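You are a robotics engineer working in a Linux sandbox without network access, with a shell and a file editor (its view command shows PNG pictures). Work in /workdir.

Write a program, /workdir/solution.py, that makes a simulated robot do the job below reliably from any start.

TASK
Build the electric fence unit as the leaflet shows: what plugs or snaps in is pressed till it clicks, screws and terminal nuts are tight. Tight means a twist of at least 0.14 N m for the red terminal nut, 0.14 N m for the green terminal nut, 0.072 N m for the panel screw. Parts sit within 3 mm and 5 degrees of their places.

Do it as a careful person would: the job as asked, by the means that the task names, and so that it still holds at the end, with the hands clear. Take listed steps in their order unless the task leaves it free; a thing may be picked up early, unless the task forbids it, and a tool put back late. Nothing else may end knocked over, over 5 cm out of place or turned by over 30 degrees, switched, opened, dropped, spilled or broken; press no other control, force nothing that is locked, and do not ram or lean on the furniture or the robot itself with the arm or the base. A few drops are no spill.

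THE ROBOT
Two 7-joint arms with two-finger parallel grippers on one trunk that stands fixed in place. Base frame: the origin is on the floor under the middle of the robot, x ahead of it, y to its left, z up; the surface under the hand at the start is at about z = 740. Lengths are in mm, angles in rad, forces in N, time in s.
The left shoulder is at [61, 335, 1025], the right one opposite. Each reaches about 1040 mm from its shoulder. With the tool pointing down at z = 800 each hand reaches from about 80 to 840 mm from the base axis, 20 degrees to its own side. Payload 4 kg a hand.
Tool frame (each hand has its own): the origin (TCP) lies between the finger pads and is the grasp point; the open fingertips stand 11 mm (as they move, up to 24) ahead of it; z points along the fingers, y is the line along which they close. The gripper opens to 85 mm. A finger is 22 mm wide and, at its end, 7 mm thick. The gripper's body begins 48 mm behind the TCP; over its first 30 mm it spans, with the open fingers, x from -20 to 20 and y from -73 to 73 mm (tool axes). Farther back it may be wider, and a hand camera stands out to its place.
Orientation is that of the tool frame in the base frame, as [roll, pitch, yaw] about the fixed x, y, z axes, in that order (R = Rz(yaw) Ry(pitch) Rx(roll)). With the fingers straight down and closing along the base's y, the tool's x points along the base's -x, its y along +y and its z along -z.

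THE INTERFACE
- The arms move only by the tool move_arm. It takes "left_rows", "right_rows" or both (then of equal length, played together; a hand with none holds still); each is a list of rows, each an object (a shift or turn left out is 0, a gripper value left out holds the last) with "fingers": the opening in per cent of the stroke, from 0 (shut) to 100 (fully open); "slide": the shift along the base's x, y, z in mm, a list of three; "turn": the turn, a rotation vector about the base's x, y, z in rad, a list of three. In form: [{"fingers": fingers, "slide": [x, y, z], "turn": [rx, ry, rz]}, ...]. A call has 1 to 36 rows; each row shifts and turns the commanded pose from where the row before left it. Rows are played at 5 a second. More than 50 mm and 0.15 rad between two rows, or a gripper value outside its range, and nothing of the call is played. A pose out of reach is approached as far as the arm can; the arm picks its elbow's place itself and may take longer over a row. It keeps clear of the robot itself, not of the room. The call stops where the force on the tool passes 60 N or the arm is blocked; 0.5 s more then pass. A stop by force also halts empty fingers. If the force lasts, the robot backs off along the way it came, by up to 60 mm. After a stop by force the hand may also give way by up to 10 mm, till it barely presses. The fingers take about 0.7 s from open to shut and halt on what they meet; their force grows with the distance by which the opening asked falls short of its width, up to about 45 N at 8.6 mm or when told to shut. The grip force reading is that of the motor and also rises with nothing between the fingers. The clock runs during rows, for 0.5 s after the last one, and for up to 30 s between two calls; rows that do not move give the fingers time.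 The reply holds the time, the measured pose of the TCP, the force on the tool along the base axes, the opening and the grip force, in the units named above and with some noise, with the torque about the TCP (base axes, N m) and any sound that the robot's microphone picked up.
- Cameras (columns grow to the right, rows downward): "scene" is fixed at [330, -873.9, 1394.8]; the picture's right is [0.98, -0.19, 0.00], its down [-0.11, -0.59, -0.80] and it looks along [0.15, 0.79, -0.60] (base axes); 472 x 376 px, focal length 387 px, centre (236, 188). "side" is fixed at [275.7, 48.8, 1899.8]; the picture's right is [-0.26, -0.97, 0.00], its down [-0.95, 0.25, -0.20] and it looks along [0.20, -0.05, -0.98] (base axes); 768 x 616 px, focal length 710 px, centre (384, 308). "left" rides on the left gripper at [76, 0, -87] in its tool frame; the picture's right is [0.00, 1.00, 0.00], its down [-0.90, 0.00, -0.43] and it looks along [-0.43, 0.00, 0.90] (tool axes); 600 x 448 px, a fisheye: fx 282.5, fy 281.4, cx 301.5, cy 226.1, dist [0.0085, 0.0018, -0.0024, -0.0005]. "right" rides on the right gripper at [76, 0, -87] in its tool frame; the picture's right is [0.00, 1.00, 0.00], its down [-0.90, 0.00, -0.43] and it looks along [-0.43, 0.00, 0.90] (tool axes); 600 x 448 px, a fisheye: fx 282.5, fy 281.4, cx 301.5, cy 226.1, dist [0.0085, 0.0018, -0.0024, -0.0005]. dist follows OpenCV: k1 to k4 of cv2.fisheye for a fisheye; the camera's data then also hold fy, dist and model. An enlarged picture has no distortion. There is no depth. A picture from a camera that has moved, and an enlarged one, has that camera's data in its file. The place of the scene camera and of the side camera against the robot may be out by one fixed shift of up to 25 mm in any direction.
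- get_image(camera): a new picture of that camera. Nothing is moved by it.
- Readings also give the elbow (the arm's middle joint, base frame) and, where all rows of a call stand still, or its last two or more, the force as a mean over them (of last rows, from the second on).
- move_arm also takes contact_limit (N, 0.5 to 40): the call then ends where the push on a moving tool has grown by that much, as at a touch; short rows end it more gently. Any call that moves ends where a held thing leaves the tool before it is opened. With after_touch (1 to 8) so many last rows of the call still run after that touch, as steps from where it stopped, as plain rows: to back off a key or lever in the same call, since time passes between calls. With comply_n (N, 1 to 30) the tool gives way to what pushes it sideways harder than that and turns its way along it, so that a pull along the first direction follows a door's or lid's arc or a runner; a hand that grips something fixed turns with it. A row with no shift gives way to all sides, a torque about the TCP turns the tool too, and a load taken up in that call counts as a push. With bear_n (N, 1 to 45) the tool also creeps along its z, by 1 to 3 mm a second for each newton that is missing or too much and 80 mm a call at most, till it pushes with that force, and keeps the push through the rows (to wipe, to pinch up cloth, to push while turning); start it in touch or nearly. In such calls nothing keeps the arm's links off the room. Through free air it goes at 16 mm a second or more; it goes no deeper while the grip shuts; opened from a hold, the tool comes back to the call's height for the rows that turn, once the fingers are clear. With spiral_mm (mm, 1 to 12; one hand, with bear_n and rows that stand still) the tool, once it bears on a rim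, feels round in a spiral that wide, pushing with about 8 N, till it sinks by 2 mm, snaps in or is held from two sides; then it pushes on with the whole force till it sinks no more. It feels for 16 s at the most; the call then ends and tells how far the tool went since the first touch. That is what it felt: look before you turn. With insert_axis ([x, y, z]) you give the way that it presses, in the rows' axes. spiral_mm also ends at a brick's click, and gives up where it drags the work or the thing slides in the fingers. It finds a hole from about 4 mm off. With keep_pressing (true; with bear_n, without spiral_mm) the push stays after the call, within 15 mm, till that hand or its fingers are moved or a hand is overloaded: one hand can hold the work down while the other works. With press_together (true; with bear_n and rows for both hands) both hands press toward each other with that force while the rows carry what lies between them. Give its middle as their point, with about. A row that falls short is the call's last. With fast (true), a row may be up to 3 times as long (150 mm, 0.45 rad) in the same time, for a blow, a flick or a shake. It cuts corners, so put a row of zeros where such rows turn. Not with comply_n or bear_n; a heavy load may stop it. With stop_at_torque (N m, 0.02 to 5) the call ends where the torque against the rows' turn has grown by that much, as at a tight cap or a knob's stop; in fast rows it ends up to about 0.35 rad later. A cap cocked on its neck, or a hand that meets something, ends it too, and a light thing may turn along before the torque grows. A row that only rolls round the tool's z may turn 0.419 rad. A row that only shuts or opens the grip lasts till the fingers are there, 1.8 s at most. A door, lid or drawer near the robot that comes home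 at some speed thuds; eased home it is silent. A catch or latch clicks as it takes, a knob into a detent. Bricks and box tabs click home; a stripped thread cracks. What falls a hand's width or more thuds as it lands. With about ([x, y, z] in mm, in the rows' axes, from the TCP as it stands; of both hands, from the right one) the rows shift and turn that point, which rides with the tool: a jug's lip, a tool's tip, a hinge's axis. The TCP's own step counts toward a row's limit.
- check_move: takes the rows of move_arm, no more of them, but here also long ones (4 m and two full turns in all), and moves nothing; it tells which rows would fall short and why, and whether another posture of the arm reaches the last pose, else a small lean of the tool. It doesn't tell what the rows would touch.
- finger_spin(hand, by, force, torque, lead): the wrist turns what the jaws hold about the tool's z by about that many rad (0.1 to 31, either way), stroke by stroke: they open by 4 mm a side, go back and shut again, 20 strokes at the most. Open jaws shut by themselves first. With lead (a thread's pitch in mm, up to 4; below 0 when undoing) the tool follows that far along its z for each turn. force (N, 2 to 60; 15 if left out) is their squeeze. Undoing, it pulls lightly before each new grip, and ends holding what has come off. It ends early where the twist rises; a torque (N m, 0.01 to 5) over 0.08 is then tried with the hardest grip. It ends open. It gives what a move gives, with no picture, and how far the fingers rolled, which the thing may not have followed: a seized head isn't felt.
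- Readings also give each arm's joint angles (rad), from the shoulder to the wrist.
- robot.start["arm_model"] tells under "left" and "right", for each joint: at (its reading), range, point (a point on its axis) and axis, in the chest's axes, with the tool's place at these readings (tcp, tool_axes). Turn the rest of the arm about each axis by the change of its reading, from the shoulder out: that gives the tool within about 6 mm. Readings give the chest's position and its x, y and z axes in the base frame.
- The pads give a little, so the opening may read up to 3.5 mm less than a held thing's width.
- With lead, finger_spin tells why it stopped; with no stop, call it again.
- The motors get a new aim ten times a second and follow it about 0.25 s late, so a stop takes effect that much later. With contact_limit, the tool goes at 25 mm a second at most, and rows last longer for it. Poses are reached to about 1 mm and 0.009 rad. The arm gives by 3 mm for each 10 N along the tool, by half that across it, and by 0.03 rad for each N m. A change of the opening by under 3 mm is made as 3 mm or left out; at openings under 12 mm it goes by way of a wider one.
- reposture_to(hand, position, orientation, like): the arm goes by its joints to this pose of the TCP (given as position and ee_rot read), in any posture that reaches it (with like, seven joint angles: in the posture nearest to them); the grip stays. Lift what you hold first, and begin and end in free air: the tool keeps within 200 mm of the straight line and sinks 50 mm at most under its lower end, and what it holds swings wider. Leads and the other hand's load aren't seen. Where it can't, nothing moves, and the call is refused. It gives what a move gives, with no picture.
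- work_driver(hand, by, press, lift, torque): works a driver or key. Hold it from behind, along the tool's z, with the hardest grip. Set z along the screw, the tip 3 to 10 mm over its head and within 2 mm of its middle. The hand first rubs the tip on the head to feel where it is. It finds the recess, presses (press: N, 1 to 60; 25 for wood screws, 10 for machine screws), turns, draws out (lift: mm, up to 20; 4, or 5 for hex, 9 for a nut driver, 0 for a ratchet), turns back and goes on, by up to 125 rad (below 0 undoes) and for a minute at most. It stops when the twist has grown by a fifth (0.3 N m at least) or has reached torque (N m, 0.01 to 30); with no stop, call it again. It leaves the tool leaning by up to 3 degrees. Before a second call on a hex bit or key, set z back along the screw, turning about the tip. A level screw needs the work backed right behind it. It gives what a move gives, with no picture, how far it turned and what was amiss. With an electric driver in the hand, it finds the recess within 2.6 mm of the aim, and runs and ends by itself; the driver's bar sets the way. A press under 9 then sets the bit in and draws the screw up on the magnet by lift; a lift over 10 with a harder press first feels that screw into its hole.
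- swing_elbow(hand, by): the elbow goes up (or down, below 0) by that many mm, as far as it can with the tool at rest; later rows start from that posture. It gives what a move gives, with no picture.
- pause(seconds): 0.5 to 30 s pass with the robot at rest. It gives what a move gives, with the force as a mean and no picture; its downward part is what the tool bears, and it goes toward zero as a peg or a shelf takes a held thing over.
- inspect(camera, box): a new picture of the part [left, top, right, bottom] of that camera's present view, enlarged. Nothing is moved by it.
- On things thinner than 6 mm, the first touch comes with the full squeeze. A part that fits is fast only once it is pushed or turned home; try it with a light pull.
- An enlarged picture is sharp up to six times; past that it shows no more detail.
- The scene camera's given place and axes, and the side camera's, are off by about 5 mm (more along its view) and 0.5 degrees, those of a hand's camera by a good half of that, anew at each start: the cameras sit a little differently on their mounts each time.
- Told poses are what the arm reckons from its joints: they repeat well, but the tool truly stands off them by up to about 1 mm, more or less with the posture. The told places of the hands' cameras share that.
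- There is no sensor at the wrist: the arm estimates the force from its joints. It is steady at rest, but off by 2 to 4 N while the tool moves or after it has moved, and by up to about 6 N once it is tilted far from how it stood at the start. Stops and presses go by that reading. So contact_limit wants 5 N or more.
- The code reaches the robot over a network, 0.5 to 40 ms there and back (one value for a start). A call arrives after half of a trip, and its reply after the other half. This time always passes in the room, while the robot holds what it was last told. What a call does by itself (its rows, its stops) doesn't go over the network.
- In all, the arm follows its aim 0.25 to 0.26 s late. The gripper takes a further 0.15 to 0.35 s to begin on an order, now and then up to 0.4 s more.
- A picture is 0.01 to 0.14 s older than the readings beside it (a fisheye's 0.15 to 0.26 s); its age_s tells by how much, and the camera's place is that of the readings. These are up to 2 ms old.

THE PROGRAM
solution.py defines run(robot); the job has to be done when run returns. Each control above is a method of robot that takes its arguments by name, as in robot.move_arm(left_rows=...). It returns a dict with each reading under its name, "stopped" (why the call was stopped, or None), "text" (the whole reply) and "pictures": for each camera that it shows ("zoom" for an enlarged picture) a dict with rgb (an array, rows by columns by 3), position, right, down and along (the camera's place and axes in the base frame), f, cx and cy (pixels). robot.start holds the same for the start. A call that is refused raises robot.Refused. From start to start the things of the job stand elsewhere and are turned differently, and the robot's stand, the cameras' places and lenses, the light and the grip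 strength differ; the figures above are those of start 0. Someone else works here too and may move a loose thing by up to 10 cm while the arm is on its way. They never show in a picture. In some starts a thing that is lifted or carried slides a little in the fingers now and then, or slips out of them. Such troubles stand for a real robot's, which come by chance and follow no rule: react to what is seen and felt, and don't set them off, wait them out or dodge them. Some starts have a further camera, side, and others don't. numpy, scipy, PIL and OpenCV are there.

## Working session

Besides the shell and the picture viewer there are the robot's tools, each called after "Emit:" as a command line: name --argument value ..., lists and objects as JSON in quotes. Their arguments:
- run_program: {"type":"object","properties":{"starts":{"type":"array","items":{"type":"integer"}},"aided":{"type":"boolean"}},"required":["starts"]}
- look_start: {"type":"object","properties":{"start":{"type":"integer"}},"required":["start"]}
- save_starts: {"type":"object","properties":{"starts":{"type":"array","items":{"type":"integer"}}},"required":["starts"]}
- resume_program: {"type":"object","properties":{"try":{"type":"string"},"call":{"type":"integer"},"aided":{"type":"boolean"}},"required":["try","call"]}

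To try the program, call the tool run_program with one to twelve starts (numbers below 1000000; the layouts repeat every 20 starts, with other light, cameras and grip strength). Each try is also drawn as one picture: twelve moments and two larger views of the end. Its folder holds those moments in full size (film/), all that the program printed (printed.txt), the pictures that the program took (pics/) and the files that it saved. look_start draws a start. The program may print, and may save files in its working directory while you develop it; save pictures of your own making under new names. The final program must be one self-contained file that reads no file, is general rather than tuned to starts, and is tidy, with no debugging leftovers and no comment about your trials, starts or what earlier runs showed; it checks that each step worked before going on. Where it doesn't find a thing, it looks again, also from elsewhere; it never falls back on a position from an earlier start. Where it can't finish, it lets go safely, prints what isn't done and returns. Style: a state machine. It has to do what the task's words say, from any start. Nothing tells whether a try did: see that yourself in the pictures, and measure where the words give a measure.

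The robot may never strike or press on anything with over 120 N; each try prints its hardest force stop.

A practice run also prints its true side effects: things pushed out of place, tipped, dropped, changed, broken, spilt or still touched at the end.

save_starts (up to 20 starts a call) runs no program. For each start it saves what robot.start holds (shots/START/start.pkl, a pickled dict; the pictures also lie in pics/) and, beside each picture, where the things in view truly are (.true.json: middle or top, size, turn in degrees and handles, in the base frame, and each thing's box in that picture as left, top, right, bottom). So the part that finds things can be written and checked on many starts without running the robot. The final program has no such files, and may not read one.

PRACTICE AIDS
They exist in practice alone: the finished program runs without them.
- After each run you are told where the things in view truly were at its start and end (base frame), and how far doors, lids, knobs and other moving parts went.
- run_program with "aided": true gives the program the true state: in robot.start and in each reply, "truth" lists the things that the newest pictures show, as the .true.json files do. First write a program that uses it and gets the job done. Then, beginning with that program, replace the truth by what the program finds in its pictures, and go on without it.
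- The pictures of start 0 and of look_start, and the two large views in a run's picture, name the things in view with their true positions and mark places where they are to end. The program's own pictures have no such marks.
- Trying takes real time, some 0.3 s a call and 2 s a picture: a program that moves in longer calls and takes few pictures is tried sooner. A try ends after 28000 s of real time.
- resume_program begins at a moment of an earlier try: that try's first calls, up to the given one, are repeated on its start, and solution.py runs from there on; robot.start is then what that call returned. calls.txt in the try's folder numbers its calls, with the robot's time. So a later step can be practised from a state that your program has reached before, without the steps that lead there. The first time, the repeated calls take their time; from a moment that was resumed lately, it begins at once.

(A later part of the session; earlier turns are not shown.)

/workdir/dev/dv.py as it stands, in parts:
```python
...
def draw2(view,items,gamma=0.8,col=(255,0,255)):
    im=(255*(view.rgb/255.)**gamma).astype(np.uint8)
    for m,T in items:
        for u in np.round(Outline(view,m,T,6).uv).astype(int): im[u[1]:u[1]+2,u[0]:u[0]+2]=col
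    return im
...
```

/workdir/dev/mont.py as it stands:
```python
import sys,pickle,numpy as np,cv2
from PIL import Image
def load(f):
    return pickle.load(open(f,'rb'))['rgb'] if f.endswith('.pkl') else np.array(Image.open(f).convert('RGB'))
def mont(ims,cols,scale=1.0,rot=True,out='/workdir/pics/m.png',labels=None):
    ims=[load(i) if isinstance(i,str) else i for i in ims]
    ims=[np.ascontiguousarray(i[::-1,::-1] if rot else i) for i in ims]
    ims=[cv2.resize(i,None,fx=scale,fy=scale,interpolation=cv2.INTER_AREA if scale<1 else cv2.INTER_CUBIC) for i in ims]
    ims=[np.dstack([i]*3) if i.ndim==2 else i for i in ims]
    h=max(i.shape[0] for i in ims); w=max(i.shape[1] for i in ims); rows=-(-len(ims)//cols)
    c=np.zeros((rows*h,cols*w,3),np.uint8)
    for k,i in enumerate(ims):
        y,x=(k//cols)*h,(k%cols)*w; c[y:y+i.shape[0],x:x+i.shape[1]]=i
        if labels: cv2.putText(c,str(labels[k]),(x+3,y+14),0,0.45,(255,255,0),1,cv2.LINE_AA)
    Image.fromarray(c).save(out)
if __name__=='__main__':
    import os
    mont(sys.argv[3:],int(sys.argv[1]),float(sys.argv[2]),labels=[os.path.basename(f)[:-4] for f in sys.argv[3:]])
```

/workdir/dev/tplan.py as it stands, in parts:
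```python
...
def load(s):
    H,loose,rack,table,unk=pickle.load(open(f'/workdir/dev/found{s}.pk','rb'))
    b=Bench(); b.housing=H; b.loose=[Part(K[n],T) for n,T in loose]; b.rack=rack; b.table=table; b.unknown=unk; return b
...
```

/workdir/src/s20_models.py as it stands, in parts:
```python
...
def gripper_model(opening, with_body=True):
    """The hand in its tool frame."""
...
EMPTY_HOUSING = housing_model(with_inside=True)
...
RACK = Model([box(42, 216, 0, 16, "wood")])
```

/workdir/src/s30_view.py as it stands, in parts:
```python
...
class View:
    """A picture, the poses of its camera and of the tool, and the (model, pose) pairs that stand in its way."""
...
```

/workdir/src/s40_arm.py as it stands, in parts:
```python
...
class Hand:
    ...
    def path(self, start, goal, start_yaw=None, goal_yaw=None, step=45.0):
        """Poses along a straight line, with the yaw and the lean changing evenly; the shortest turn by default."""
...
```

```bash
cd /workdir; cat src/s50_find.py src/s60_bench.py src/s70_plan.py
```

```text
# ----------------------------------------------------------------------------
# Finding things in pictures
# ----------------------------------------------------------------------------

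RACK_SLOT = 9.0
ON_TABLE = (3, 3, 0.7, 0.004, 0.004, 0.15)


def render(view, model, T, samples=22):
    """A grid of pixel places round a model, and the solid that each one shows (-1 for none)."""
    uv = view.project(carry(T, model.corners))
    step = (uv.max(0) - uv.min(0)).max() / samples
    grid = np.stack(np.meshgrid(*(np.arange(a - 3.5 * step, b + 4 * step, step) for a, b in zip(uv.min(0), uv.max(0)))), -1)
    back = inverse(T)
    depth, solid = model.cast(carry(back, view.eye), view.ray(grid.reshape(-1, 2)) @ back[:3, :3].T)
    return grid, np.where(np.isfinite(depth), solid, -1).reshape(grid.shape[:2])


def agreement(view, model, grid, solid):
    """0 to 1: how far a rendered model has its colours in the picture, with bare ground round it."""
    matches, weights = [], []
    colours = np.array([s.colour for s in model.solids] + ["any"])[solid]
    for colour in set(colours.ravel()) - {"any"}:
        matches.append(view.has_colour(colour, grid[colours == colour]).mean())
        weights.append(math.sqrt((colours == colour).sum()))
    inside = (solid >= 0).astype(np.uint8)
    ring = grid[cv2.dilate(inside, np.ones((7, 7))) > cv2.dilate(inside, np.ones((3, 3)))]
    alike = np.any([view.has_colour(colour, ring) for colour in set(colours.ravel()) - {"any"}], 0)
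    apart = np.where(view.has_colour("ground", ring), 1, 0.5 * ~alike).mean()
    return np.average(matches, weights=weights) * (0.2 + 0.8 * apart) if matches else 0.0


def clear_views(views, model, T, most=3):
    """The views that show the model best: unhidden, near and from above."""
    corners = carry(T, model.corners[::max(len(model.corners) // 24, 1)])
    centre = carry(T, model.middle)
    rated = [(view.open_to(corners).mean(), view) for view in views]
    best = max([share for share, _ in rated] + [0.5])
    shown = [view for share, view in rated if share >= best - 0.15]
    return sorted(shown, key=lambda view: view.mm_per_pixel(centre) / unit(view.eye - centre)[2])[:most]


def examine(views, kind, T, slack=4.0):
    """Fits a part that lies about at T. Gives its pose and a score from 0 to 1."""
    views = clear_views(views, kind.model, T)
    if not views:
        return T, 0.0
    spin = 0 if kind.symmetry == 0 and lean_of(T) < 0.1 else 0.2
    T, _ = search_pose(views, kind.model, T, (slack, slack, 0, spin))
    T, share = fit_pose(views, kind.model, T, np.multiply(ON_TABLE, (1, 1, 1, 1, 1, spin > 0)), 1.0)
    colour = np.mean([agreement(view, kind.model, *render(view, kind.model, T)) for view in views])
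    return T, colour * math.sqrt(share)


def blobs(view):
    """The separate things on the ground, and again without what is white: for each its middle and its pixels."""
    for mask in (~view.mask("ground"), ~(view.mask("ground") | view.mask("white"))):
        mask = cv2.morphologyEx(mask.astype(np.uint8), cv2.MORPH_OPEN, np.ones((3, 3)))
        mask = cv2.morphologyEx(mask, cv2.MORPH_CLOSE, np.ones((3, 3)))
        count, labels, stats, middles = cv2.connectedComponentsWithStats(mask)
        for k in range(1, count):
            x, y, width, height, area = stats[k]
            if area >= 20 and view.lens.shows(np.array([(x, y), (x + width, y + height)]), 1).all():
                yield middles[k], np.argwhere(labels[y:y + height, x:x + width] == k)[:, ::-1] + (x, y)


def guess_pose(view, kind, middle, rests):
    """The resting pose of a part that best explains a blob, and how well it does."""
    best = (0.0, None)
    for rest in rests:
        symmetry = kind.symmetry if lean_of(rest) < 0.1 else 1
        for yaw in np.arange(0, 2 * math.pi / symmetry - 0.01, math.pi / 8) if symmetry else (0,):
            T = flat_pose(0, 0, 0, yaw) @ rest
            centre = carry(T, kind.model.middle)
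            T = shifted(T, view.on_level(middle, centre[2]) - centre)
            grid, solid = render(view, kind.model, T, 14)
            off = middle - grid[solid >= 0].mean(0)
            score = agreement(view, kind.model, grid + off, solid)
            if score > best[0]:
                best = (score, shifted(T, view.on_level(middle + off, centre[2]) - view.on_level(middle, centre[2])))
    return best


def standing(kind):
    return [flat_pose(0, 0, TABLE + (RACK_SLOT if kind in (RED_FUSE, YELLOW_FUSE) else 0))]


def sightings(views, kinds, rests=standing):
    """(score, kind, pose) for all that looks like one of the kinds, the best first."""
    leads = []
    for view in views:
        for middle, pixels in blobs(view):
            place = view.on_level(middle, TABLE + 15)
            area = len(pixels) * view.mm_per_pixel(place) ** 2
            for kind in kinds:
                small, medium, large = np.sort(kind.size)
                if 0.3 * small * medium < area < 2.4 * medium * large:
                    if np.any([view.has_colour(colour, pixels) for colour in kind.colours], 0).mean() > 0.5:
                        leads.append((view.ray(middle)[2], place, view, kind, middle))
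    found, tried = [], []
    for _, place, view, kind, middle in sorted(leads, key=lambda lead: lead[0]):
        earlier = [score for other, at, score in tried if other is kind and np.linalg.norm(at - place) < 20]
        if len(earlier) >= 5 or max(earlier, default=0) > 0.65:
            continue
        score, T = guess_pose(view, kind, middle, rests(kind))
        if score > 0.4:
            T, score = examine(views, kind, T)
            found.append((score, kind, T))
        tried.append((kind, place, score))
    return sorted(found, key=lambda sighting: -sighting[0])


def white_rectangles(views, size, z, most=4):
    """Poses, on the table, of the places that look like a white rectangle of this size at height z."""
    cell = 4.0
    points = np.stack(np.meshgrid(np.arange(100, 1100, cell), np.arange(-800, 800, cell), [z], indexing="ij"), -1)[:, :, 0]
    white, seen = np.zeros((2, *points.shape[:2]), np.float32)
    for view in views:
        shown = view.open_to(points.reshape(-1, 3)).reshape(seen.shape)
        white[shown] += view.has_colour("metal", view.project(points[shown])) - 0.5
        seen += shown
    white /= np.maximum(seen, 1)
    a, b = np.meshgrid(*[np.arange(-45, 46) * cell] * 2, indexing="ij")
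    yaws = np.arange(0, math.pi, math.pi / 24)
    response = []
    for yaw in yaws:
        out = np.maximum(np.abs(a * math.cos(yaw) + b * math.sin(yaw)) - size[0] / 2,
                         np.abs(b * math.cos(yaw) - a * math.sin(yaw)) - size[1] / 2)
        inner, outer = out < 0, (out >= 0) & (out < 24)
        response.append(cv2.filter2D(white, -1, inner / inner.sum() - outer / outer.sum()))
    response = np.array(response)
    for _ in range(most):
        k, i, j = np.unravel_index(response.argmax(), response.shape)
        yield flat_pose(*points[i, j, :2], TABLE, yaws[k])
        response[:, max(i - 15, 0):i + 15, max(j - 15, 0):j + 15] = -1


def find_white_box(views, model, size, z):
    """The pose of the housing or the panel, and the share of its edges that shows there."""
    best = (None, 0.0)
    for guess in white_rectangles(views, size, TABLE + z):
        for T in (guess, guess @ flat_pose(0, 0, 0, math.pi)):
            chosen = clear_views(views, model, T)
            if chosen:
                T, _ = search_pose(chosen, model, T, (20, 20, 0, 0.15))
                best = max(best, fit_pose(chosen, model, T, (4, 4, 4, 0.01, 0.01, 0.02), 3.0), key=lambda fit: fit[1])
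    return best


def calibrate(views, housing):
    """The housing's pose and the camera's mount that make one hand's views of the housing agree,
    and by how many mm the views still differ."""
    rim, mount = pose((0, 0, RIM)), NOMINAL_MOUNT
    for span in ((14, 14, 12, 0.05), (3, 3, 3, 0.01)):
        seen = []
        for view in views:
            view.camera = view.tool @ mount
            T, _ = search_pose([view], HOUSING.model, housing, span)
            T, _ = fit_pose([view], HOUSING.model, T, (5, 5, 5, 0.02, 0.02, 0.02), 1.5)
            seen.append(inverse(view.camera) @ T @ rim)

        def unpack(x):
            return flat_pose(x[0], x[1], TABLE + x[2], x[3]), NOMINAL_MOUNT @ pose(x[4:7], x[7:])

        def misses(x):
            T, mount = unpack(x)
            found = [view.tool @ mount @ one for view, one in zip(views, seen)]
            apart = [np.r_[(F - T @ rim)[:3, 3] / 0.4, turn_between(T, F) / 0.002] for F in found]
            return np.r_[np.ravel(apart), x[2] / 0.5, x[4:] / (2, 2, 4, 0.004, 0.004, 0.004)]

        fit = least_squares(misses, np.r_[housing[:2, 3], 0, yaw_of(housing), np.zeros(6)], loss="soft_l1", f_scale=2)
        housing, mount = unpack(fit.x)
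    return housing, mount, 0.4 * np.abs(fit.fun[:-7].reshape(-1, 6)[:, :3]).max()


def blade_evidence(view, T):
    """How much better a relay's blade fits a view's edges at pose T than a quarter turn from it."""
    view = view.behind([(Model(RELAY.model.solids[:1]), T)])
    totals = []
    for turn in (0, math.pi / 2):
        outline = Outline(view, RELAY_BLADE, T @ flat_pose(0, 0, 0, turn), 2.0, 0.5)
        places = outline.uv[:, None] + np.linspace(-0.4, 0.4, 5)[:, None] / outline.scale * outline.normals[:, None]
        contrast = view.contrast(places, outline.normals[:, None], 1.0).max(1)
        totals.append((contrast / (contrast + 10) - 0.3).sum() * 2 * outline.scale)
    return totals[0] - totals[1]


def fit_in_hand(view, kind, T):
    """The pose of a held part that is thought to be at T, and the share of its edges that shows there.
    One camera tells little of how far off a small part is, so that is weighed against T."""
    model, spin = kind.model, 0.03 if kind.symmetry else 0
    found, _ = search_pose([view], model, T, (3, 3, 0, spin))
    found, share = fit_pose([view], model, found, (2, 2, 2, 0.015, 0.015, spin), 1.5)
    middle = carry(found, model.middle)
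    way, moved = unit(middle - view.eye), middle - carry(T, model.middle)
    by_size = 0.15 * np.linalg.norm(middle - view.eye) / np.sort(kind.size)[1]
    by_grasp = 0.5 + max(np.linalg.norm(np.cross(way, moved)) - 1, 0)
    #D note('  in hand', moved, 'size cue', round(by_size, 2), 'turn', turn_between(T, found) / DEG, round(share, 2))
    return shifted(found, -way * moved[2] / way[2] * by_size ** 2 / (by_size ** 2 + by_grasp ** 2)), share
# ----------------------------------------------------------------------------
# What stands where on the table
# ----------------------------------------------------------------------------

MAP_CORNER = np.array([0.0, -1000.0])
MAP_SHAPE = (1200, 2000)
CELL = 4
CELLS = MAP_CORNER + CELL * (np.moveaxis(np.indices((MAP_SHAPE[0] // CELL, MAP_SHAPE[1] // CELL)), 0, -1) + 0.5)


def fill_hull(image, places, value):
    """Fills the convex hull of some (column, row) places."""
    corners = np.round(8 * np.clip(places, -4000, 4000)).astype(np.int32)
    cv2.fillConvexPoly(image, cv2.convexHull(corners), value, shift=3)


def read_view(view, placed):
    """For each pixel: down to which height its line of sight is known to be free, and whether it shows something unknown."""
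    free = np.where(view.mask("ground"), TABLE, np.inf).astype(np.float32)
    known = np.zeros(free.shape, np.uint8)
    for model, T in placed + view.blockers:
        for solid in model.solids:
            corners = carry(T, solid.corners)
            if view.lens.shows(view.project(corners), -300).any():
                shape = np.zeros_like(known)
                fill_hull(shape, view.project(corners), 1)
                known |= shape
                shown = (shape > 0) if solid.colour == "any" else (shape > 0) & (view.mask(solid.colour) | view.mask("ground"))
                free[shown] = np.maximum(np.where(np.isfinite(free[shown]), free[shown], 0), corners[:, 2].max())
    return cv2.dilate(free, np.ones((3, 3))), (cv2.dilate(known, np.ones((7, 7))) == 0) & ~view.mask("ground")


def scan_ground(views, placed):
    """For each cell: whether it is on the green table, and how high something unknown may stand on it.
    An unknown thing is what shows in the pictures, is none of the placed things, and that no view sees past."""
    readings = [(view, *read_view(view, placed)) for view in views]

    def votes(cells, z):
        points = np.column_stack([CELLS[cells], np.full(cells.sum(), z)])
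        counts = np.zeros((len(points), 3), int)
        for view, free, strange in readings:
            uv = view.project(points)
            at = view.index(uv)
            counts += np.stack([view.mask("table")[at], free[at] < z, strange[at]], 1) & view.lens.shows(uv)[:, None]
        maps = np.zeros((3, *cells.shape), int)
        maps[:, cells] = counts.T
        return maps

    green = (votes(np.ones(CELLS.shape[:2], bool), TABLE)[0] >= 2).astype(np.uint8)
    table = np.zeros_like(green)
    fill_hull(table, np.argwhere(cv2.morphologyEx(green, cv2.MORPH_OPEN, np.ones((5, 5))))[:, ::-1], 1)
    heights = np.full(table.shape, TABLE, np.float32)
    cells = cv2.dilate(cv2.erode(table, np.ones((7, 7))), np.ones((1, 101))) > 0
    for z in (4, 10, 16, 22, 28, 36, 46, 58, 70, 85, 100, 115):
        _, past, strange = votes(cells, TABLE + z)
        filled = (past == 0) & (strange >= 2)
        heights[filled] = TABLE + (1.1 * z + 4 if z < 115 else 300)
        if z >= 22:
            cells = cv2.dilate(filled.astype(np.uint8), np.ones((3, 3))) > 0
    return table, np.minimum(heights, TABLE + standing_limit(heights > TABLE))


def standing_limit(footprints):
    """How high things with these footprints can stand: by their thickness, and leaning back from their fronts."""
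    solid = ndimage.binary_fill_holes(ndimage.binary_closing(footprints, np.ones((3, 3))) | footprints)
    labels, count = ndimage.label(solid)
    thickness = np.r_[0, ndimage.maximum(ndimage.distance_transform_edt(solid), labels, np.arange(1, count + 1))]
    rows = np.arange(len(solid))[:, None]
    from_front = rows - np.maximum.accumulate(np.where(solid, 0, rows), 0)
    return np.minimum(20 + 2.5 * CELL * thickness[labels], 32 + 2 * CELL * from_front).astype(np.float32)


class Relief:
    """The height of all that stands on the table, for each square millimetre."""

    def __init__(self, placed, unknown):
        heights = np.full(MAP_SHAPE, TABLE, np.float32)
        pieces = [carry(T, solid.corners) for model, T in placed for solid in model.solids]
        for corners in sorted(pieces, key=lambda corners: corners[:, 2].max()):
            fill_hull(heights, (corners[:, :2] - MAP_CORNER)[:, ::-1], float(corners[:, 2].max()))
        self.widened = {0: np.maximum(heights, unknown.repeat(CELL, 0).repeat(CELL, 1))}

    def over(self, points, margin):
        """How far the things within `margin` of some points stand over them, at the most."""
        if margin not in self.widened:
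            disc = cv2.getStructuringElement(cv2.MORPH_ELLIPSE, (2 * margin + 1,) * 2)
            self.widened[margin] = cv2.dilate(self.widened[0], disc)
        i, j = np.clip(np.round(points[:, :2] - MAP_CORNER), 0, np.subtract(MAP_SHAPE, 1)).astype(int).T
        return float((self.widened[margin][i, j] - points[:, 2]).max())


class Part:
    """A part that lies loose. A relay looks the same at each quarter turn, till its blade is seen."""

    def __init__(self, kind, T):
        self.kind, self.pose = kind, T
        self.turn_known = kind is not RELAY


class Bench:
    """The housing, the parts that are fitted (in its frame), the loose parts and all the rest."""

    def __init__(self):
        self.housing = None
        self.fitted = [(HOUSING, np.eye(4))]
        self.loose = []
        self.rack = None
        self.table = np.zeros(CELLS.shape[:2], np.uint8)
        self.unknown = np.full(CELLS.shape[:2], TABLE, np.float32)

    def seat_of(self, kind):
        return next(T for other, T in self.fitted if other is kind)

    def pose_of(self, kind):
        return self.housing @ self.seat_of(kind)

    def unit(self):
        """(model, pose) for the housing and all that is fitted to it."""
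        return [] if self.housing is None else [(kind.model, self.housing @ T) for kind, T in self.fitted]

    def placed(self, without=None):
        """(model, pose) for all the known things."""
        loose = [(part.kind.model, part.pose) for part in self.loose if part is not without]
        return self.unit() + loose + ([] if self.rack is None else [(RACK, self.rack)])

    def around(self, point, without=None):
        """The known things that may hide what is at a point."""
        return [(model, T) for model, T in self.placed(without)
                if model.gap(carry(inverse(T), [point]))[0] < 100]

    def relief(self, without=None):
        return Relief(self.placed(without), self.unknown)

    def take_stock(self, views, wide_views, wanted):
        """Finds the loose parts in a survey's views; `wanted` lists a kind for each one that is to be fitted."""
        views = [view.behind(self.unit()) for view in views]
        self.loose = []
        if PANEL in wanted:
            T, share = find_white_box(views, PANEL.model, (178, 248), PANEL_TOP)
            if share > 0.4:
                self.loose.append(Part(PANEL, T))
                views = [view.behind([(PANEL.model, T)]) for view in views]
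        for score, kind, T in sightings(views, [kind for kind in dict.fromkeys(wanted) if kind is not PANEL]):
            middle = carry(T, kind.model.middle)
            taken = any(part.kind.model.gap(carry(inverse(part.pose), [middle]))[0] < 4 for part in self.loose)
            if score > 0.33 and not taken and sum(part.kind is kind for part in self.loose) < wanted.count(kind):
                self.loose.append(Part(kind, T))
                #D note('stock', kind.name, T[:3, 3], round(yaw_of(T) / DEG), round(score, 2))
                if kind is YELLOW_FUSE and T[2, 3] > TABLE + RACK_SLOT / 2:
                    self.rack = shifted(T, -RACK_SLOT * UP)
        self.table, self.unknown = scan_ground(views + wide_views, self.placed())

    def free_spots(self, relief, radius):
        """Places on the green table that have nothing within `radius` of them."""
        clear = (relief.widened[0][::CELL, ::CELL] <= TABLE + 1) & (self.table > 0)
        room = CELL * cv2.distanceTransform(clear.astype(np.uint8), cv2.DIST_L2, 3)
        return CELLS[::5, ::5][room[::5, ::5] > radius]
# ----------------------------------------------------------------------------
# Choosing a hand and a grasp
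# ----------------------------------------------------------------------------

PITCHES = (0, 6, -6, 12, -12, 20, -20, 30, -30, 40, -40)
OPEN_TO_TAKE = 8.0
OPEN_TO_LEAVE = 5.0
# Room beside the hand, room under it, and what it costs to have no more than that.
MARGINS = ((6, 3.0, 0.0), (3, 2.0, 1.5), (1, 1.0, 5.0))


def clearance_cost(relief, T, opening):
    """The cost of how near the hand, at pose T, comes to the things beside it; None where it hits them."""
    points, behind = gripper_points(opening)
    points = carry(T, points)
    for beside, under, cost in MARGINS:
        if relief.over(points - np.where(behind, under, 0.4)[:, None] * UP, beside) <= 0:
            return cost
    return None


class Grasp:
    """The tool's pose in a part's frame, and the width between the pads."""

    def __init__(self, tool, width, cost):
        self.tool, self.width, self.cost = tool, width, cost


@functools.lru_cache(None)
def grasps(kind):
    """The grasps of a kind of part at which nothing but the pads touches it."""
    found = []
    flips = (0, math.pi) if kind.symmetry == 1 else (0,)
    for choice, grip in enumerate(kind.grips):
        for (rank, depth), pitch, offset, flip in itertools.product(enumerate(grip.depths), PITCHES, (0, 6, -6), flips):
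            tool = (flat_pose(*grip.point, grip.heading - math.pi / 2 + flip) @ pose(turn=(0, pitch * DEG, 0))
                    @ POINTING_DOWN @ pose((offset, 0, depth - tip_length(grip.width))))
            gaps = [kind.model.gap(carry(tool, gripper_points(grip.width + more)[0])).min() for more in (3, OPEN_TO_TAKE)]
            if gaps[0] > 0.8 and gaps[1] > 1.5:
                found.append(Grasp(tool, grip.width, 0.5 * choice + 0.8 * rank + abs(pitch) / 7 + abs(offset) / 5))
    return found


def holds(hands, kind, T, relief, opening, lift=15.0, steepest=45.0, among=None):
    """The ways to hold a part that stands at T and to raise it straight by `lift`: for each
    (hand, grasp) the cost and the pose, of those that are the same for this part, to take it by."""
    found = {}
    for grasp in grasps(kind):
        able = [hand for hand in hands if among is None or (hand, grasp) in among]
        for turn in kind.turns if able else ():
            tool = T @ turn @ grasp.tool
            if abs(tool[2, 1]) > 0.1 or tool[2, 2] > -math.cos(steepest * DEG):
                continue
            reaching = [hand for hand in able if hand.can_take(tool) and hand.can_take(shifted(tool, lift * UP))]
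            cost = clearance_cost(relief, tool, grasp.width + opening) if reaching else None
            for hand in reaching if cost is not None else ():
                strain = cost + 0.08 * hand.twist(tool) ** 2 + (hand.stretch(tool) / REACH[1]) ** 8
                if strain < found.get((hand, grasp), (math.inf,))[0]:
                    found[hand, grasp] = (strain, T @ turn)
    return found


def seat_holds(hands, step, parent, relief):
    """The ways to hold a step's part where it is let go."""
    found = {}
    for rank, height in enumerate(step.let_go):
        T = shifted(parent @ step.seat, height * UP)
        ways = holds(hands, step.kind, T, relief, OPEN_TO_LEAVE, step.hover - height + 5, 15 if step.snaps else 32)
        for key, (cost, goal) in ways.items():
            if cost + 2.5 * rank < found.get(key, (math.inf,))[0]:
                found[key] = (cost + 2.5 * rank, goal)
    return found


class Plan:
    """Which hand takes a part by which grasp, from which pose of it to which."""

    def __init__(self, hand, grasp, start, goal, cost):
        self.hand, self.grasp, self.start, self.goal, self.cost = hand, grasp, start, goal, cost

    def route(self):
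        """The tool's way, roughly, from where it is now."""
        hand, poses = self.hand, []
        last, yaw = hand.pose, hand.yaw
        for T in (self.start @ self.grasp.tool, self.goal @ self.grasp.tool):
            above = hand.within_reach(shifted(T, 100 * UP))
            poses += hand.path(last, above, yaw, hand.winding(above))[::-1][::4][::-1] + [T, above]
            last, yaw = above, hand.winding(above)
        return poses


def plans_between(starts, goals):
    """The plans that join two sets of holds, the best first."""
    plans = [Plan(*key, start, goals[key][1], key[1].cost + cost + goals[key][0])
             for key, (cost, start) in starts.items() if key in goals]
    return sorted(plans, key=lambda plan: plan.cost)


def table_steps(bench, kind, relief, awkwardness, most=6):
    """For some free places of the table, the least awkward first: steps that set a part down there, turned in various ways."""
    outline = kind.model.edge_points(6.0)
    yaws = np.arange(0, 2 * math.pi / kind.symmetry - 0.1, math.pi / 4) if kind.symmetry else (0,)
    tried = []
    for spot in sorted(bench.free_spots(relief, kind.size[:2].min() / 2 + 25), key=awkwardness):
        if len(tried) < most and all(np.linalg.norm(spot - other) > 60 for other in tried):
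            steps = [Step(kind, None, (*spot, TABLE, yaw), 0, 25) for yaw in yaws]
            steps = [step for step in steps if relief.over(carry(step.seat, outline), 12) <= 1]
            if steps:
                tried.append(spot)
                yield steps


def stopovers(bench, kind, relief, takes, seats):
    """Plans to free places of the table from which a part can go on to its seat, each with its step."""
    crews = [{hand for hand, _ in ways} for ways in (takes, seats)]

    def awkwardness(spot):
        T = tool_pose((*spot, TABLE + 40))
        return max(min(abs(hand.stretch(T) - 480) for hand in crew) for crew in crews)

    for steps in table_steps(bench, kind, relief, awkwardness) if takes and seats else ():
        options = []
        for step in steps:
            there = holds(crews[0] | crews[1], kind, step.seat, relief, OPEN_TO_TAKE, step.hover, among={*takes, *seats})
            first, onward = plans_between(takes, there), plans_between(there, seats)
            if first and onward:
                options.append((first[0].cost + onward[0].cost, first[0], step))
        for _, plan, step in sorted(options, key=lambda option: option[0])[:2]:
            yield plan, step


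def side_viewpoints(hands, relief, target):
    """(hand, pose) pairs from which a camera has a clear view of a point near the table, from low down."""
    found = []
    for distance, hand, twist in itertools.product((220, 280, 340), hands, np.arange(-7, 8) * 0.37):
        azimuth = hand.bearing(target) + twist
        T = hand.viewpoint(target, distance, twist, 0.74 * np.array([-math.sin(azimuth), math.cos(azimuth), 0]), 0.42)
        way = unit(carry(T, hand.mount[:3, 3]) - target)
        if 0.25 < way[2] < 0.5 and hand.can_take(T):
            sight = target + way * np.arange(15, distance, 3)[:, None]
            if relief.over(sight, 6) < 0 and relief.over(carry(T, gripper_points(STROKE)[0]), 12) < -10:
                found.append((distance / 100 + abs(abs(twist) - 1.7) + hands.index(hand) * 3, hand, T))
    return [(hand, T) for _, hand, T in sorted(found, key=lambda option: option[0])]
```

```bash
cd /workdir; cat dev/dbg.py dev/build.py dev/dv.py
```

```text
import pickle, time as _time, traceback, base64, zlib
np.set_printoptions(precision=2, suppress=True, linewidth=200)
_D = dict(t=0.0, n=0, t0=_time.time())
def _log(*a):
    with open('log.txt', 'a') as f: print(*a, file=f)
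def _state(job):
    b = job.bench
    return dict(housing=b.housing, fitted=[(k.name, T) for k, T in b.fitted], loose=[(p.kind.name, p.pose, p.turn_known) for p in b.loose], rack=b.rack,
                table=b.table, unknown=b.unknown, todo=len(job.todo), hand=job.hand.name, t=_D['t'], hands={h.name: (h.mount, h.table_rgb, h.shoulder) for h in job.hands})
def note(*a, job=None):
    _log(f"{_D['t']:.0f}", *a, *([f'[real {_time.time()-_D["t0"]:.0f}]'] if job and a[1] == 'choose' else []))
    if job is not None and a[1] == 'choose':
        open(f"state_{_D['t']:06.1f}_{len(STEPS)-len(job.todo):02d}.z", 'wb').write(zlib.compress(pickle.dumps(_state(job))))
def trace(h, r):
    _D['t'] = r.get('time', _D['t'])
    extra = {k: v for k, v in r.items() if v is not None and not k.startswith(('left_', 'right_', 'chest', 'arm_')) and k not in ('text', 'pictures', 'time') and 'joints allow' not in k}
    _log(f"      ~{_D['t']:.1f}", h.name[0], h.position.round(1), 'F', h.force, 'w', h.opening, 'tw', round(h.twist(h.pose), 1), 'q7', r[h.name + '_joint angles'][6], extra or '')
def keep(job, name, views, items):
    for v in views:
        _D['n'] += 1
        f = f"v{_D['n']:03d}_{name}_{job.todo[0].kind.name.replace(' ', '')}"
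        pickle.dump(dict(jpg=cv2.imencode('.jpg', v.rgb, [1, 96])[1], lens=vars(v.lens), tool=v.tool, camera=v.camera, table_rgb=v.table_rgb, opening=job.hand.opening,
                         items=[(_name(m), T) for m, T in items or []], blockers=[(_name(m), T) for m, T in v.blockers], held=job.held), open(f + '.vw', 'wb'))
def _kinds(): return {k.name: k for k in globals().values() if isinstance(k, Kind)}
def _name(m):
    for k in _kinds().values():
        if k.model is m: return k.name
    return 'rack' if m is RACK else 'empty' if m is EMPTY_HOUSING else 'fingers'
RESUME = None
def run(robot):
    try:
        if RESUME is None: return Job(robot).run()
        st = pickle.loads(zlib.decompress(base64.b64decode(RESUME))); K = _kinds()
        class R:
            def __init__(s): s.start = dict(robot.start); s.start.setdefault('arm_model', {n: {'point': [None, v[2] - np.array(robot.start['chest position'])]} for n, v in st['hands'].items()})
            def __getattr__(s, k): return getattr(robot, k)
        job = Job(R()); b = job.bench
        b.housing, b.rack, b.table, b.unknown = st['housing'], st['rack'], st['table'], st['unknown']
        b.fitted = [(K[n], T) for n, T in st['fitted']]
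        for n, T, known in st['loose']: b.loose.append(Part(K[n], T)); b.loose[-1].turn_known = known
        for h in job.hands:
            h.mount, h.table_rgb, _ = st['hands'][h.name]
            if h.name == st['hand']: job.hand = h
        job.todo = job.todo[len(STEPS) - st['todo']:][:RESUME_STEPS]; job.relief = b.relief(); job.run(job.choose)
    except Exception:
        _log(traceback.format_exc()); raise
"""build.py [-d] [-r STATEFILE NSTEPS] [tails]: -d enables the '#D ' lines and adds dev/dbg.py"""
import sys,glob,re,base64,os
args=sys.argv[1:]; dbg='-d' in args; args=[a for a in args if a!='-d']; tail=''
if '-r' in args:
    i=args.index('-r'); f=glob.glob(args[i+1])[0]; n=int(args[i+2]); del args[i:i+3]; dbg=True
    tail=f"\nRESUME = {base64.b64encode(open(f,'rb').read())!r}\nRESUME_STEPS = {n}\n"
    t=float(os.path.basename(f).split('_')[1]); calls=[l.split() for l in open(os.path.dirname(f)+'/calls.txt')]
    print('resume at call',[c[0] for c in calls if c[-1] in('move_arm','swing_elbow') and float(c[1])<=t+0.06][-1])
mods=sorted(glob.glob('/workdir/src/s*.py'))
src='\n\n'.join(open(f).read().strip('\n')+'\n' for f in mods)
src=re.sub(r'(?m)^( *)#D ',r'\1',src) if dbg else re.sub(r'(?m)^ *#D .*\n','',src)
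for t in (['dbg'] if dbg else [])+args: src+='\n\n'+open(f'/workdir/dev/{t}.py').read()
src+=tail
open('/workdir/solution.py','w').write(src); compile(src,'solution.py','exec'); print(len(src.splitlines()),'lines')
"""dev loader: exec the src modules, plus drawing helpers"""
import glob,pickle,sys,os
sys.path.insert(0,'/workdir/dev')
for f in sorted(glob.glob('/workdir/src/s*.py')):
    exec(compile(open(f).read(),f,'exec'),globals())
from mont import mont
np.set_printoptions(precision=2,suppress=True,linewidth=200)
_a=0.445
MOUNT0=np.eye(4); MOUNT0[:3,:3]=np.array([[0,1,0],[-np.cos(_a),0,-np.sin(_a)],[-np.sin(_a),0,np.cos(_a)]]).T; MOUNT0[:3,3]=(76.3,0,-87.4)
def told(p):
    T=np.eye(4); T[:3,:3]=Rotation.from_matrix(np.stack([p['right'],p['down'],p['along']],1)).as_matrix(); T[:3,3]=p['position']; return T
def draw(view,items,up=1,gamma=0.8,crop=None):
    im=(255*(view.rgb/255.)**gamma).astype(np.uint8)
    if up!=1: im=cv2.resize(im,None,fx=up,fy=up,interpolation=cv2.INTER_CUBIC)
    allu=[]
    for model,T in items:
        o=Outline(view,model,T,3.0/up*1.5)
        for u in o.uv:
            q=np.round((u+0.5)*up-0.5).astype(int); im[q[1],q[0]]=(255,0,255)
        allu.append((o.uv+.5)*up)
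    if crop is not None and len(np.vstack(allu)):
        u=np.vstack(allu); c=(u.min(0)+u.max(0))/2; x,y=np.clip(c-crop/2,0,np.array(im.shape[1::-1])-crop).astype(int); im=im[y:y+crop,x:x+crop]
    return im
def mount(pos,rv):
    M=pose(turn=np.array(rv)/1000)@MOUNT0; M[:3,3]=pos; return M
M0={'right':mount((75.7,0.8,-88.2),(-2.97,1.84,1.56)),'left':mount((75.6,0,-87.9),(-1.8,1.7,1.7))}
def v6(n,h):
    p=pickle.load(open(f'/workdir/runs/006_start0/{n}.pkl','rb')); tool=told(p)@inverse(MOUNT0)
    tool[:3,3]-={'right':(-.35,-.4,.3),'left':(-.75,-.8,-.45)}[h]
    return View(p,tool@M0[h])
def ortho_grid(v,T,hx,hy,z,res,step):
    X,Y=np.meshgrid(np.arange(hx,-hx,-res),np.arange(hy,-hy,-res),indexing='ij')
    im=sample(v.rgb,v.project(carry(T,np.stack([X,Y,0*X+z],-1)))).astype(np.uint8).copy()
    for a in np.arange(-(hx//step)*step,hx,step):
        r=min(int((hx-a)/res),len(im)-1); im[r,::5]=(255,0,255); cv2.putText(im,f'{a:g}',(0,r),0,0.35,(0,0,255))
    for a in np.arange(-(hy//step)*step,hy,step):
        c=min(int((hy-a)/res),im.shape[1]-1); im[::5,c]=(255,0,255); cv2.putText(im,f'{a:g}',(c,10),0,0.35,(0,0,255))
    return im
def ldpk(f):
    rgb,lens,cam,tool,Ts=pickle.load(open(f if f[0]=='/' else '/workdir/runs/'+f+'.pk','rb'))
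    v=View(dict(rgb=rgb,f=1,cx=0,cy=0),cam); vars(v.lens).update(lens); v.tool=tool; v.Ts=Ts; return v
def draw2(view,items,gamma=0.8,col=(255,0,255)):
    im=(255*(view.rgb/255.)**gamma).astype(np.uint8)
    for m,T in items:
        for u in np.round(Outline(view,m,T,6).uv).astype(int): im[u[1]:u[1]+2,u[0]:u[0]+2]=col
    return im
def truth(s):
    import json
    out={}
    for f in glob.glob(f'/workdir/shots/{s%20}/pics/*.true.json'):
        d=json.load(open(f))
        for t in d['things']: out[(t['name'],*t['centre'])]=t
    return list(out.values())
def housing_of(s):
    t=[t for t in truth(s) if t['name'].endswith('fuse')][0]
    return flat_pose(t['centre'][0]+175,t['centre'][1]+(225 if t['name'][0]=='r' else 265),740)
def ldvw(f):
    d=pickle.load(open(f if f[0]=='/' else '/workdir/runs/'+f+'.vw','rb'))
    v=View(dict(rgb=cv2.imdecode(d['png'],1),f=1,cx=0,cy=0),d['camera']); vars(v.lens).update(d['lens']); v.tool=d['tool']; v.handname=d['hand']; v.extra=d
    v.blockers=[(gripper_model(d['opening'],False),v.tool)]
    t=table_colour(v.rgb)
    if t is not None: v.table_rgb=t
    return v

PAL={'table':(0,70,50),'wood':(110,80,40),'metal':(120,120,200),'white':(200,200,200),'grey':(255,255,255),'black':(0,0,0),'red':(255,0,0),'gold':(150,150,0),'orange':(255,120,0),'amber':(255,190,0),'yellow':(255,255,0),'green':(0,255,0),'blue':(0,80,255)}
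def classes(v):
    im=np.zeros_like(v.rgb); im[:]=(255,0,255)
    for k in ('wood','metal','white','grey','black','table','red','gold','orange','amber','yellow','green','blue'): im[v.mask(k)]=PAL[k]
    return im
```

```bash
cd /workdir; L=runs/024_start23/log.txt; grep -v '^      ~' $L | grep -v stock | grep -Ev '== (sight|prepare|approach|take|carry|align|insert|release|verify)' | sed -n '/choose relay/,$p' | cut -c1-200 | head -90
```

```text
310 == choose relay [real 577]
312   sight [ 0.19  0.39 -0.17] 0.9 0.9
312 == orient relay
316   blade -13.5
316   holds 249 60 60
316   plan right direct cost 0.2 grasp 0.0 22 lean [ 0.01 -0.04  0.  ] [-0. -0.  0.]
321   hover [-2.51 -0.86 -0.  ] -9.0 0.0
321 SETBACK the relay is no longer where it was
321 == recover relay
322 == survey relay
359 == choose relay [real 669]
376   sight [ 0.19 -0.24 -4.78] 3.2 0.74
376 == orient relay
380   blade -15.4
380   holds 158 60 30
380   plan right direct cost 0.2 grasp 0.0 22 lean [0.07 0.2  0.  ] [-0. -0.  0.]
384   hover [-0.71 -0.31 -2.71] -0.1 0.5
400   in hand [0.47 2.01 0.68] size cue 0.88 turn [-0.28 -2.91  1.77] 0.85
400   parent [-0.08  0.25 -0.66] -0.32 0.91
408   touch 3.3 False
427   pressed 3.2 0 [-1.33  1.34  3.21]
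446   pressed 2.6 0 [-0.43  7.94  2.61]
449   in hand [-0.12 -2.42  0.08] size cue 0.89 turn [ 0.85  0.31 -0.41] 0.93
449   parent [-0.37 -0.29 -0.8 ] 0.2 0.89
454   touch 0.2 True
455   pressed 0.0 0 [0.28 0.75 0.01]
459   pressed -2.9 0 [ 0.58  1.45 -2.89]
463   in hand [ 1.43 -3.16  2.33] size cue 0.89 turn [ 1.27 -0.89  1.02] 0.5
463   parent [ 0.47  0.24 -0.65] 0.2 0.87
470   touch -3.3 True
472   pressed -3.5 0 [ 1.82  0.78 -3.54]
475   pressed -6.8 0 [ 2.12  1.68 -6.84]
478 SETBACK the relay does not go into its seat
478 == recover relay
489 SETBACK the hand was stopped over the relay's seat: stopped in row 23 (right hand): the force on the tool changed by as much as was asked; the commanded pose now lies on the row's line, as far alo
489 == recover relay
494 SETBACK the hand was stopped over the relay's seat: stopped in row 8 (right hand): the force on the tool changed by as much as was asked; the commanded pose now lies on the row's line, as far alon
494 == recover relay
499 SETBACK the hand was stopped over the relay's seat: stopped in row 7 (right hand): the force on the tool changed by as much as was asked; the commanded pose now lies on the row's line, as far alon
499 == recover relay
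504 SETBACK the hand was stopped over the relay's seat: stopped in row 8 (right hand): the force on the tool changed by as much as was asked; the commanded pose now lies on the row's line, as far alon
504 == stop relay
```

```bash
cd /workdir; L=runs/024_start30/log.txt; grep -v '^      ~' $L | grep -v stock | grep -Ev '== (sight|prepare|approach|take|carry|align|insert|release|verify)' | sed -n '/choose panel/,$p' | cut -c1-200 | head -110
```

```text
440 == choose panel [real 734]
449   sight [ 0.05 -0.51 -0.21] 0.0 0.91
449   holds 12 42 0
449   plan left ('via', array([562., 282.])) cost 5.4 grasp 4.3 16 lean [-27.89 -11.5    0.  ] [ -0. -30.   0.]
470   in hand [ 0.25  0.12 -0.3 ] size cue 0.12 turn [-0.33  0.15 -0.13] 0.9
476   touch 0.5 False
482   sight [ 0.26 -0.26  0.45] -0.3 0.84
482   holds 42 42 12
482   plan left direct cost 4.2 grasp 2.9 16 lean [ 0.06 20.05  0.  ] [-20.03  -0.06   0.  ]
489   hover [ 0.36  0.65 -0.64] -0.0 0.77
503   in hand [-0.33 -0.69  0.  ] size cue 0.11 turn [-0.1  -0.07  0.1 ] 0.89
512   touch -0.3 False
513   pressed -0.3 0 [ 0.55 -0.19 -0.34]
521   verify panel [ 0.69  0.29 -0.36] [-0.06  0.11  0.06] 0.99
521 == choose screw [real 856]
528   sight [ 0.72 -0.54  0.06] -0.0 0.81
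528   holds 62 26 26
532   plan left direct cost 1.3 grasp 0.0 9 lean [-0.    0.01  0.  ] [-0.01 -0.02  0.  ]
536   hover [-0.89  0.17 -0.08] -0.0 0.79
548   in hand [ 0.96 -0.34  0.86] size cue 2.18 turn [-0.6   0.37 -0.01] 0.98
548   parent [ 1.22  0.47 -0.31] 0.15 0.83
555   touch 0.2 True
557   pressed 0.1 0 [-0.17 -0.53  0.08]
560 == tighten screw
561   parent [-0.13 -0.05  0.58] 0.18 0.89
569   panel felt 1.5
633   spin 0.8 15.359 15.4 over lowest 0.8
704   spin 0.27 15.708 31.1 over lowest 0.4
790   spin 0.13 10.629 41.7 over lowest -0.4
852   spin 0.02 6.545 48.2 over lowest 0.0
925   spin 0.02 12.008 60.2 over lowest -0.4
972   spin 0.02 7.208 67.5 over lowest -0.5
1035   spin 0.02 11.345 78.8 over lowest -0.4
1113   spin 0.02 8.029 86.8 over lowest 0.0
1173   spin 0.02 5.445 92.3 over lowest -0.3
1173 SETBACK the screw does not get tight
1173 == recover screw
1174 == survey screw
1213 == choose screw [real 2418]
1227   sight [-0.09  0.3   0.1 ] 0.0 0.77
1227   holds 38 26 10
1227   plan right direct cost 7.4 grasp 1.7 9 lean [ -0.01 -11.99   0.  ] [  6.03 -10.37   0.  ]
1229   hover [ 0.45 -0.4   0.3 ] -0.0 0.76
1246   in hand [0.57 0.07 1.19] size cue 2.18 turn [0.52 0.8  0.  ] 0.94
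1246   parent [0.66 0.79 0.43] -0.06 0.94
1252   touch 9.8 False
1271   pressed 7.7 0 [0.56 1.77 7.67]
1289   pressed 1.3 0 [-0.74  3.37  1.27]
1292 == tighten screw
1300   parent [-0.64 -1.01  0.4 ] 0.3 0.89
1307 SETBACK the fingers do not reach the panel beside the screw
1307 == recover screw
1309 == survey screw
1345 == choose screw [real 2728]
1345 == survey screw
1392 == choose screw [real 2843]
1392 == stop screw
```

```bash
cd /workdir; cat >> dev/dv.py <<'EOF'

KINDS={k.name:k for k in list(globals().values()) if isinstance(k,Kind)}
def _model(n,opening): return KINDS[n].model if n in KINDS else RACK if n=='rack' else EMPTY_HOUSING if n=='empty' else gripper_model(round(opening),False)
def lv(f):
    """load a debug view written by dbg.keep; f may be a glob below runs/"""
    f=sorted(glob.glob(f if f[0]=='/' else '/workdir/runs/'+f))[0]; d=pickle.load(open(f,'rb'))
    v=View(dict(rgb=cv2.imdecode(d['jpg'],1),f=1,cx=0,cy=0),d['camera']); vars(v.lens).update(d['lens']); v.tool=d['tool']; v.table_rgb=d['table_rgb']
    v.blockers=[(_model(n,d['opening']),T) for n,T in d['blockers']]; v.items=[(_model(n,d['opening']),T) for n,T in d['items']]; v.names=[n for n,_ in d['items']]
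    v.held=d['held']; v.opening=d['opening']; v.file=os.path.basename(f)[:-3]; return v
def show(files,cols=3,size=420,overlay=True,out='/workdir/pics/m.png'):
    from PIL import Image
    ims=[]
    for f in files:
        v=lv(f) if isinstance(f,str) else f
        im=draw2(v,v.items if overlay else []); s=size/max(im.shape[:2]); im=cv2.resize(im,None,fx=s,fy=s,interpolation=cv2.INTER_AREA)
        c=np.zeros((size,size,3),np.uint8); c[:im.shape[0],:im.shape[1]]=im; cv2.putText(c,getattr(v,'file',''),(2,12),0,0.45,(255,255,0)); ims.append(c)
    while len(ims)%cols: ims.append(0*ims[0])
    Image.fromarray(np.vstack([np.hstack(ims[i:i+cols]) for i in range(0,len(ims),cols)])).save(out)
EOF
cat > dev/sv.py <<'EOF'
"""sv.py RUNDIR cols size n1 n2 ... [-n] : montage of debug views"""
from dv import *
a=[x for x in sys.argv[1:] if x!='-n']
show([f'{a[0]}/v{int(n):03d}_*' for n in a[3:]],int(a[1]),int(a[2]),'-n' not in sys.argv)
EOF
ls runs/024_start23 | grep -i relay | grep -v survey; ls runs/024_start23 | grep -v '^v' | head -30; sed -n '/^384/,/^478/p' runs/024_start23/log.txt | cut -c1-330
```

```text
v087_sight_relay.vw
v088_blade_relay.vw
v089_hover_relay.vw
v126_sight_relay.vw
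v127_blade_relay.vw
v128_hover_relay.vw
v129_held_relay.vw
v130_parent_relay.vw
v131_parent_relay.vw
v132_held_relay.vw
v133_parent_relay.vw
v134_parent_relay.vw
v135_held_relay.vw
v136_parent_relay.vw
v137_parent_relay.vw
calls.txt
film
film.png
log.txt
pics
printed.txt
solution.py
state_0093.9_00.z
state_0144.6_01.z
state_0179.7_02.z
state_0236.8_03.z
state_0272.1_04.z
state_0310.4_05.z
state_0359.4_05.z
384   hover [-0.71 -0.31 -2.71] -0.1 0.5
      ~385.5 r [ 431.3 -339.3  818.9] F [-2.1 -0.8  0.2] w 30.1 tw 0.2 q7 -0.517 
      ~386.8 r [ 432.1 -340.2  818.4] F [-1.6 -0.1  1.4] w 30.1 tw 0.2 q7 -0.513 
      ~388.1 r [ 430.4 -339.8  819.4] F [ 0.  -2.5 -0.1] w 30.1 tw 0.2 q7 -0.513 
      ~391.0 r [ 432.6 -340.2  774.8] F [-1.4 -2.  -0.3] w 30.1 tw 0.2 q7 -0.602 
391 == take relay
      ~392.3 r [ 432.3 -340.1  774.5] F [-1.8 -1.8  0.3] w 22.0 tw 0.2 q7 -0.602 
      ~393.2 r [ 432.  -340.4  790.2] F [ 0.  -1.9 -1.8] w 22.0 tw 0.2 q7 -0.564 
393 == carry relay
      ~394.4 r [ 432.7 -339.7  871.8] F [-1.9 -2.4 -0.4] w 22.0 tw 0.2 q7 -0.4 
      ~397.9 r [499.9  19.6 873.3] F [-1.2 -3.5 -0.3] w 22.0 tw 0.9 q7 0.318 
      ~399.6 r [500.2  20.4 846.5] F [-0.6 -2.   0.2] w 22.0 tw 0.9 q7 0.305 
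400 == align relay
      ~400.3 r [500.1  20.3 846.7] F [-0.5 -2.   0.4] w 22.0 tw 0.9 q7 0.305 
400   in hand [0.47 2.01 0.68] size cue 0.88 turn [-0.28 -2.91  1.77] 0.85
400   parent [-0.08  0.25 -0.66] -0.32 0.91
      ~402.0 r [500.3  19.1 846.3] F [-0.1 -2.   0.2] w 22.0 tw 0.9 q7 0.309 
      ~403.3 r [501.3  18.3 846.6] F [-0.8 -2.  -0.7] w 22.0 tw 0.9 q7 0.307 
      ~404.6 r [500.1  18.3 846.6] F [-0.7 -1.5  0.5] w 22.0 tw 0.9 q7 0.319 
405 == insert relay
      ~408.3 r [501.   18.9 813.4] F [-1.8 -1.5  0.6] w 22.0 tw 0.9 q7 0.286 {'stopped': "stopped in row 16 (right hand): the force on the tool changed by as much as was asked; the commanded pose now lies on the row's line, as far along as the tool got", 'stopped in row 16 (right hand)': "the force on the tool changed by as much
408   touch 3.3 False
      ~425.4 r [499.7  19.2 813.3] F [-0.1 -5.3  7.5] w 22.0 tw 0.9 q7 0.286 {'the right tool went since the first touch': [-1.6, 0.1, -0.1]}
      ~427.1 r [499.4  19.8 813.3] F [-3.7 -9.5 27.4] w 22.0 tw 0.9 q7 0.293 
427   pressed 3.2 0 [-1.33  1.34  3.21]
      ~443.8 r [499.6  25.6 812.9] F [-3.2 -3.5  6.4] w 22.0 tw 0.9 q7 0.323 {'the right tool went since the first touch': [-0.1, 5.7, -0.2]}
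      ~445.5 r [500.3  26.4 812.7] F [-7.5 -7.7 28. ] w 22.0 tw 0.9 q7 0.321 
446   pressed 2.6 0 [-0.43  7.94  2.61]
      ~447.2 r [500.7  27.2 809.7] F [-8.3 -7.2 34.7] w 22.0 tw 0.9 q7 0.316 
      ~448.7 r [500.3  25.5 824.3] F [-0.9 -1.  -0.4] w 22.0 tw 0.9 q7 0.335 
449 == align relay
      ~449.4 r [500.1  25.6 824.2] F [-0.8 -0.9 -0.4] w 22.0 tw 0.9 q7 0.335 
449   in hand [-0.12 -2.42  0.08] size cue 0.89 turn [ 0.85  0.31 -0.41] 0.93
449   parent [-0.37 -0.29 -0.8 ] 0.2 0.89
      ~451.0 r [500.3  21.  824.3] F [-0.8 -1.2 -0.5] w 22.0 tw 0.9 q7 0.354 
451 == insert relay
      ~453.7 r [500.   21.3 810.1] F [-0.9 -2.8  4.6] w 22.0 tw 0.9 q7 0.347 
454   touch 0.2 True
      ~455.4 r [500.3  21.7 809.9] F [-5.8 -7.9 27.9] w 22.0 tw 0.9 q7 0.342 
455   pressed 0.0 0 [0.28 0.75 0.01]
      ~457.1 r [500.5  22.4 807.1] F [-8.4 -7.7 36.8] w 22.0 tw 0.9 q7 0.34 
      ~458.8 r [500.6  22.4 807. ] F [-5.  -4.7 28.3] w 22.0 tw 0.9 q7 0.34 
459   pressed -2.9 0 [ 0.58  1.45 -2.89]
      ~460.5 r [500.7  23.4 804. ] F [-7.6 -6.6 35.8] w 22.0 tw 0.9 q7 0.337 
      ~462.2 r [499.6  20.4 823.6] F [ 0.2 -2.5 -0.2] w 22.0 tw 0.9 q7 0.356 
462 == align relay
      ~462.9 r [499.6  20.5 823.8] F [ 0.6 -1.9 -0.1] w 22.0 tw 0.9 q7 0.358 
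463   in hand [ 1.43 -3.16  2.33] size cue 0.89 turn [ 1.27 -0.89  1.02] 0.5
463   parent [ 0.47  0.24 -0.65] 0.2 0.87
      ~464.5 r [499.7  25.4 823.2] F [ 0.4 -1.7  0.5] w 22.0 tw 0.9 q7 0.372 
      ~465.8 r [499.1  25.  824.2] F [ 0.3  0.2 -1. ] w 22.0 tw 0.9 q7 0.356 
      ~467.1 r [499.3  24.7 824. ] F [-0.3 -1.7  0. ] w 22.0 tw 0.9 q7 0.361 
467 == insert relay
      ~470.0 r [499.9  24.4 804.4] F [-2.2 -2.6 -0.2] w 22.0 tw 0.9 q7 0.344 
470   touch -3.3 True
      ~471.7 r [501.3  25.7 804.2] F [-6.5 -7.4 28.5] w 22.0 tw 0.9 q7 0.34 
472   pressed -3.5 0 [ 1.82  0.78 -3.54]
      ~473.4 r [501.4  26.6 800.8] F [-8.5 -7.9 36.4] w 22.0 tw 0.8 q7 0.332 
      ~475.1 r [501.6  26.6 800.9] F [-6.2 -6.3 28. ] w 22.0 tw 0.8 q7 0.335 
475   pressed -6.8 0 [ 2.12  1.68 -6.84]
      ~476.8 r [501.6  26.7 800.8] F [-9.1 -9.2 37.5] w 22.0 tw 0.8 q7 0.332 
      ~478.5 r [500.   24.8 820.3] F [-2.  -1.5 -1.4] w 22.0 tw 0.9 q7 0.354 
478 SETBACK the relay does not go into its seat
```

```bash
cd /workdir; python3 dev/sv.py 024_start23 4 380 87 88 89 126 127 128 129 131 132 134 135 137
```

```text
(no output)
```

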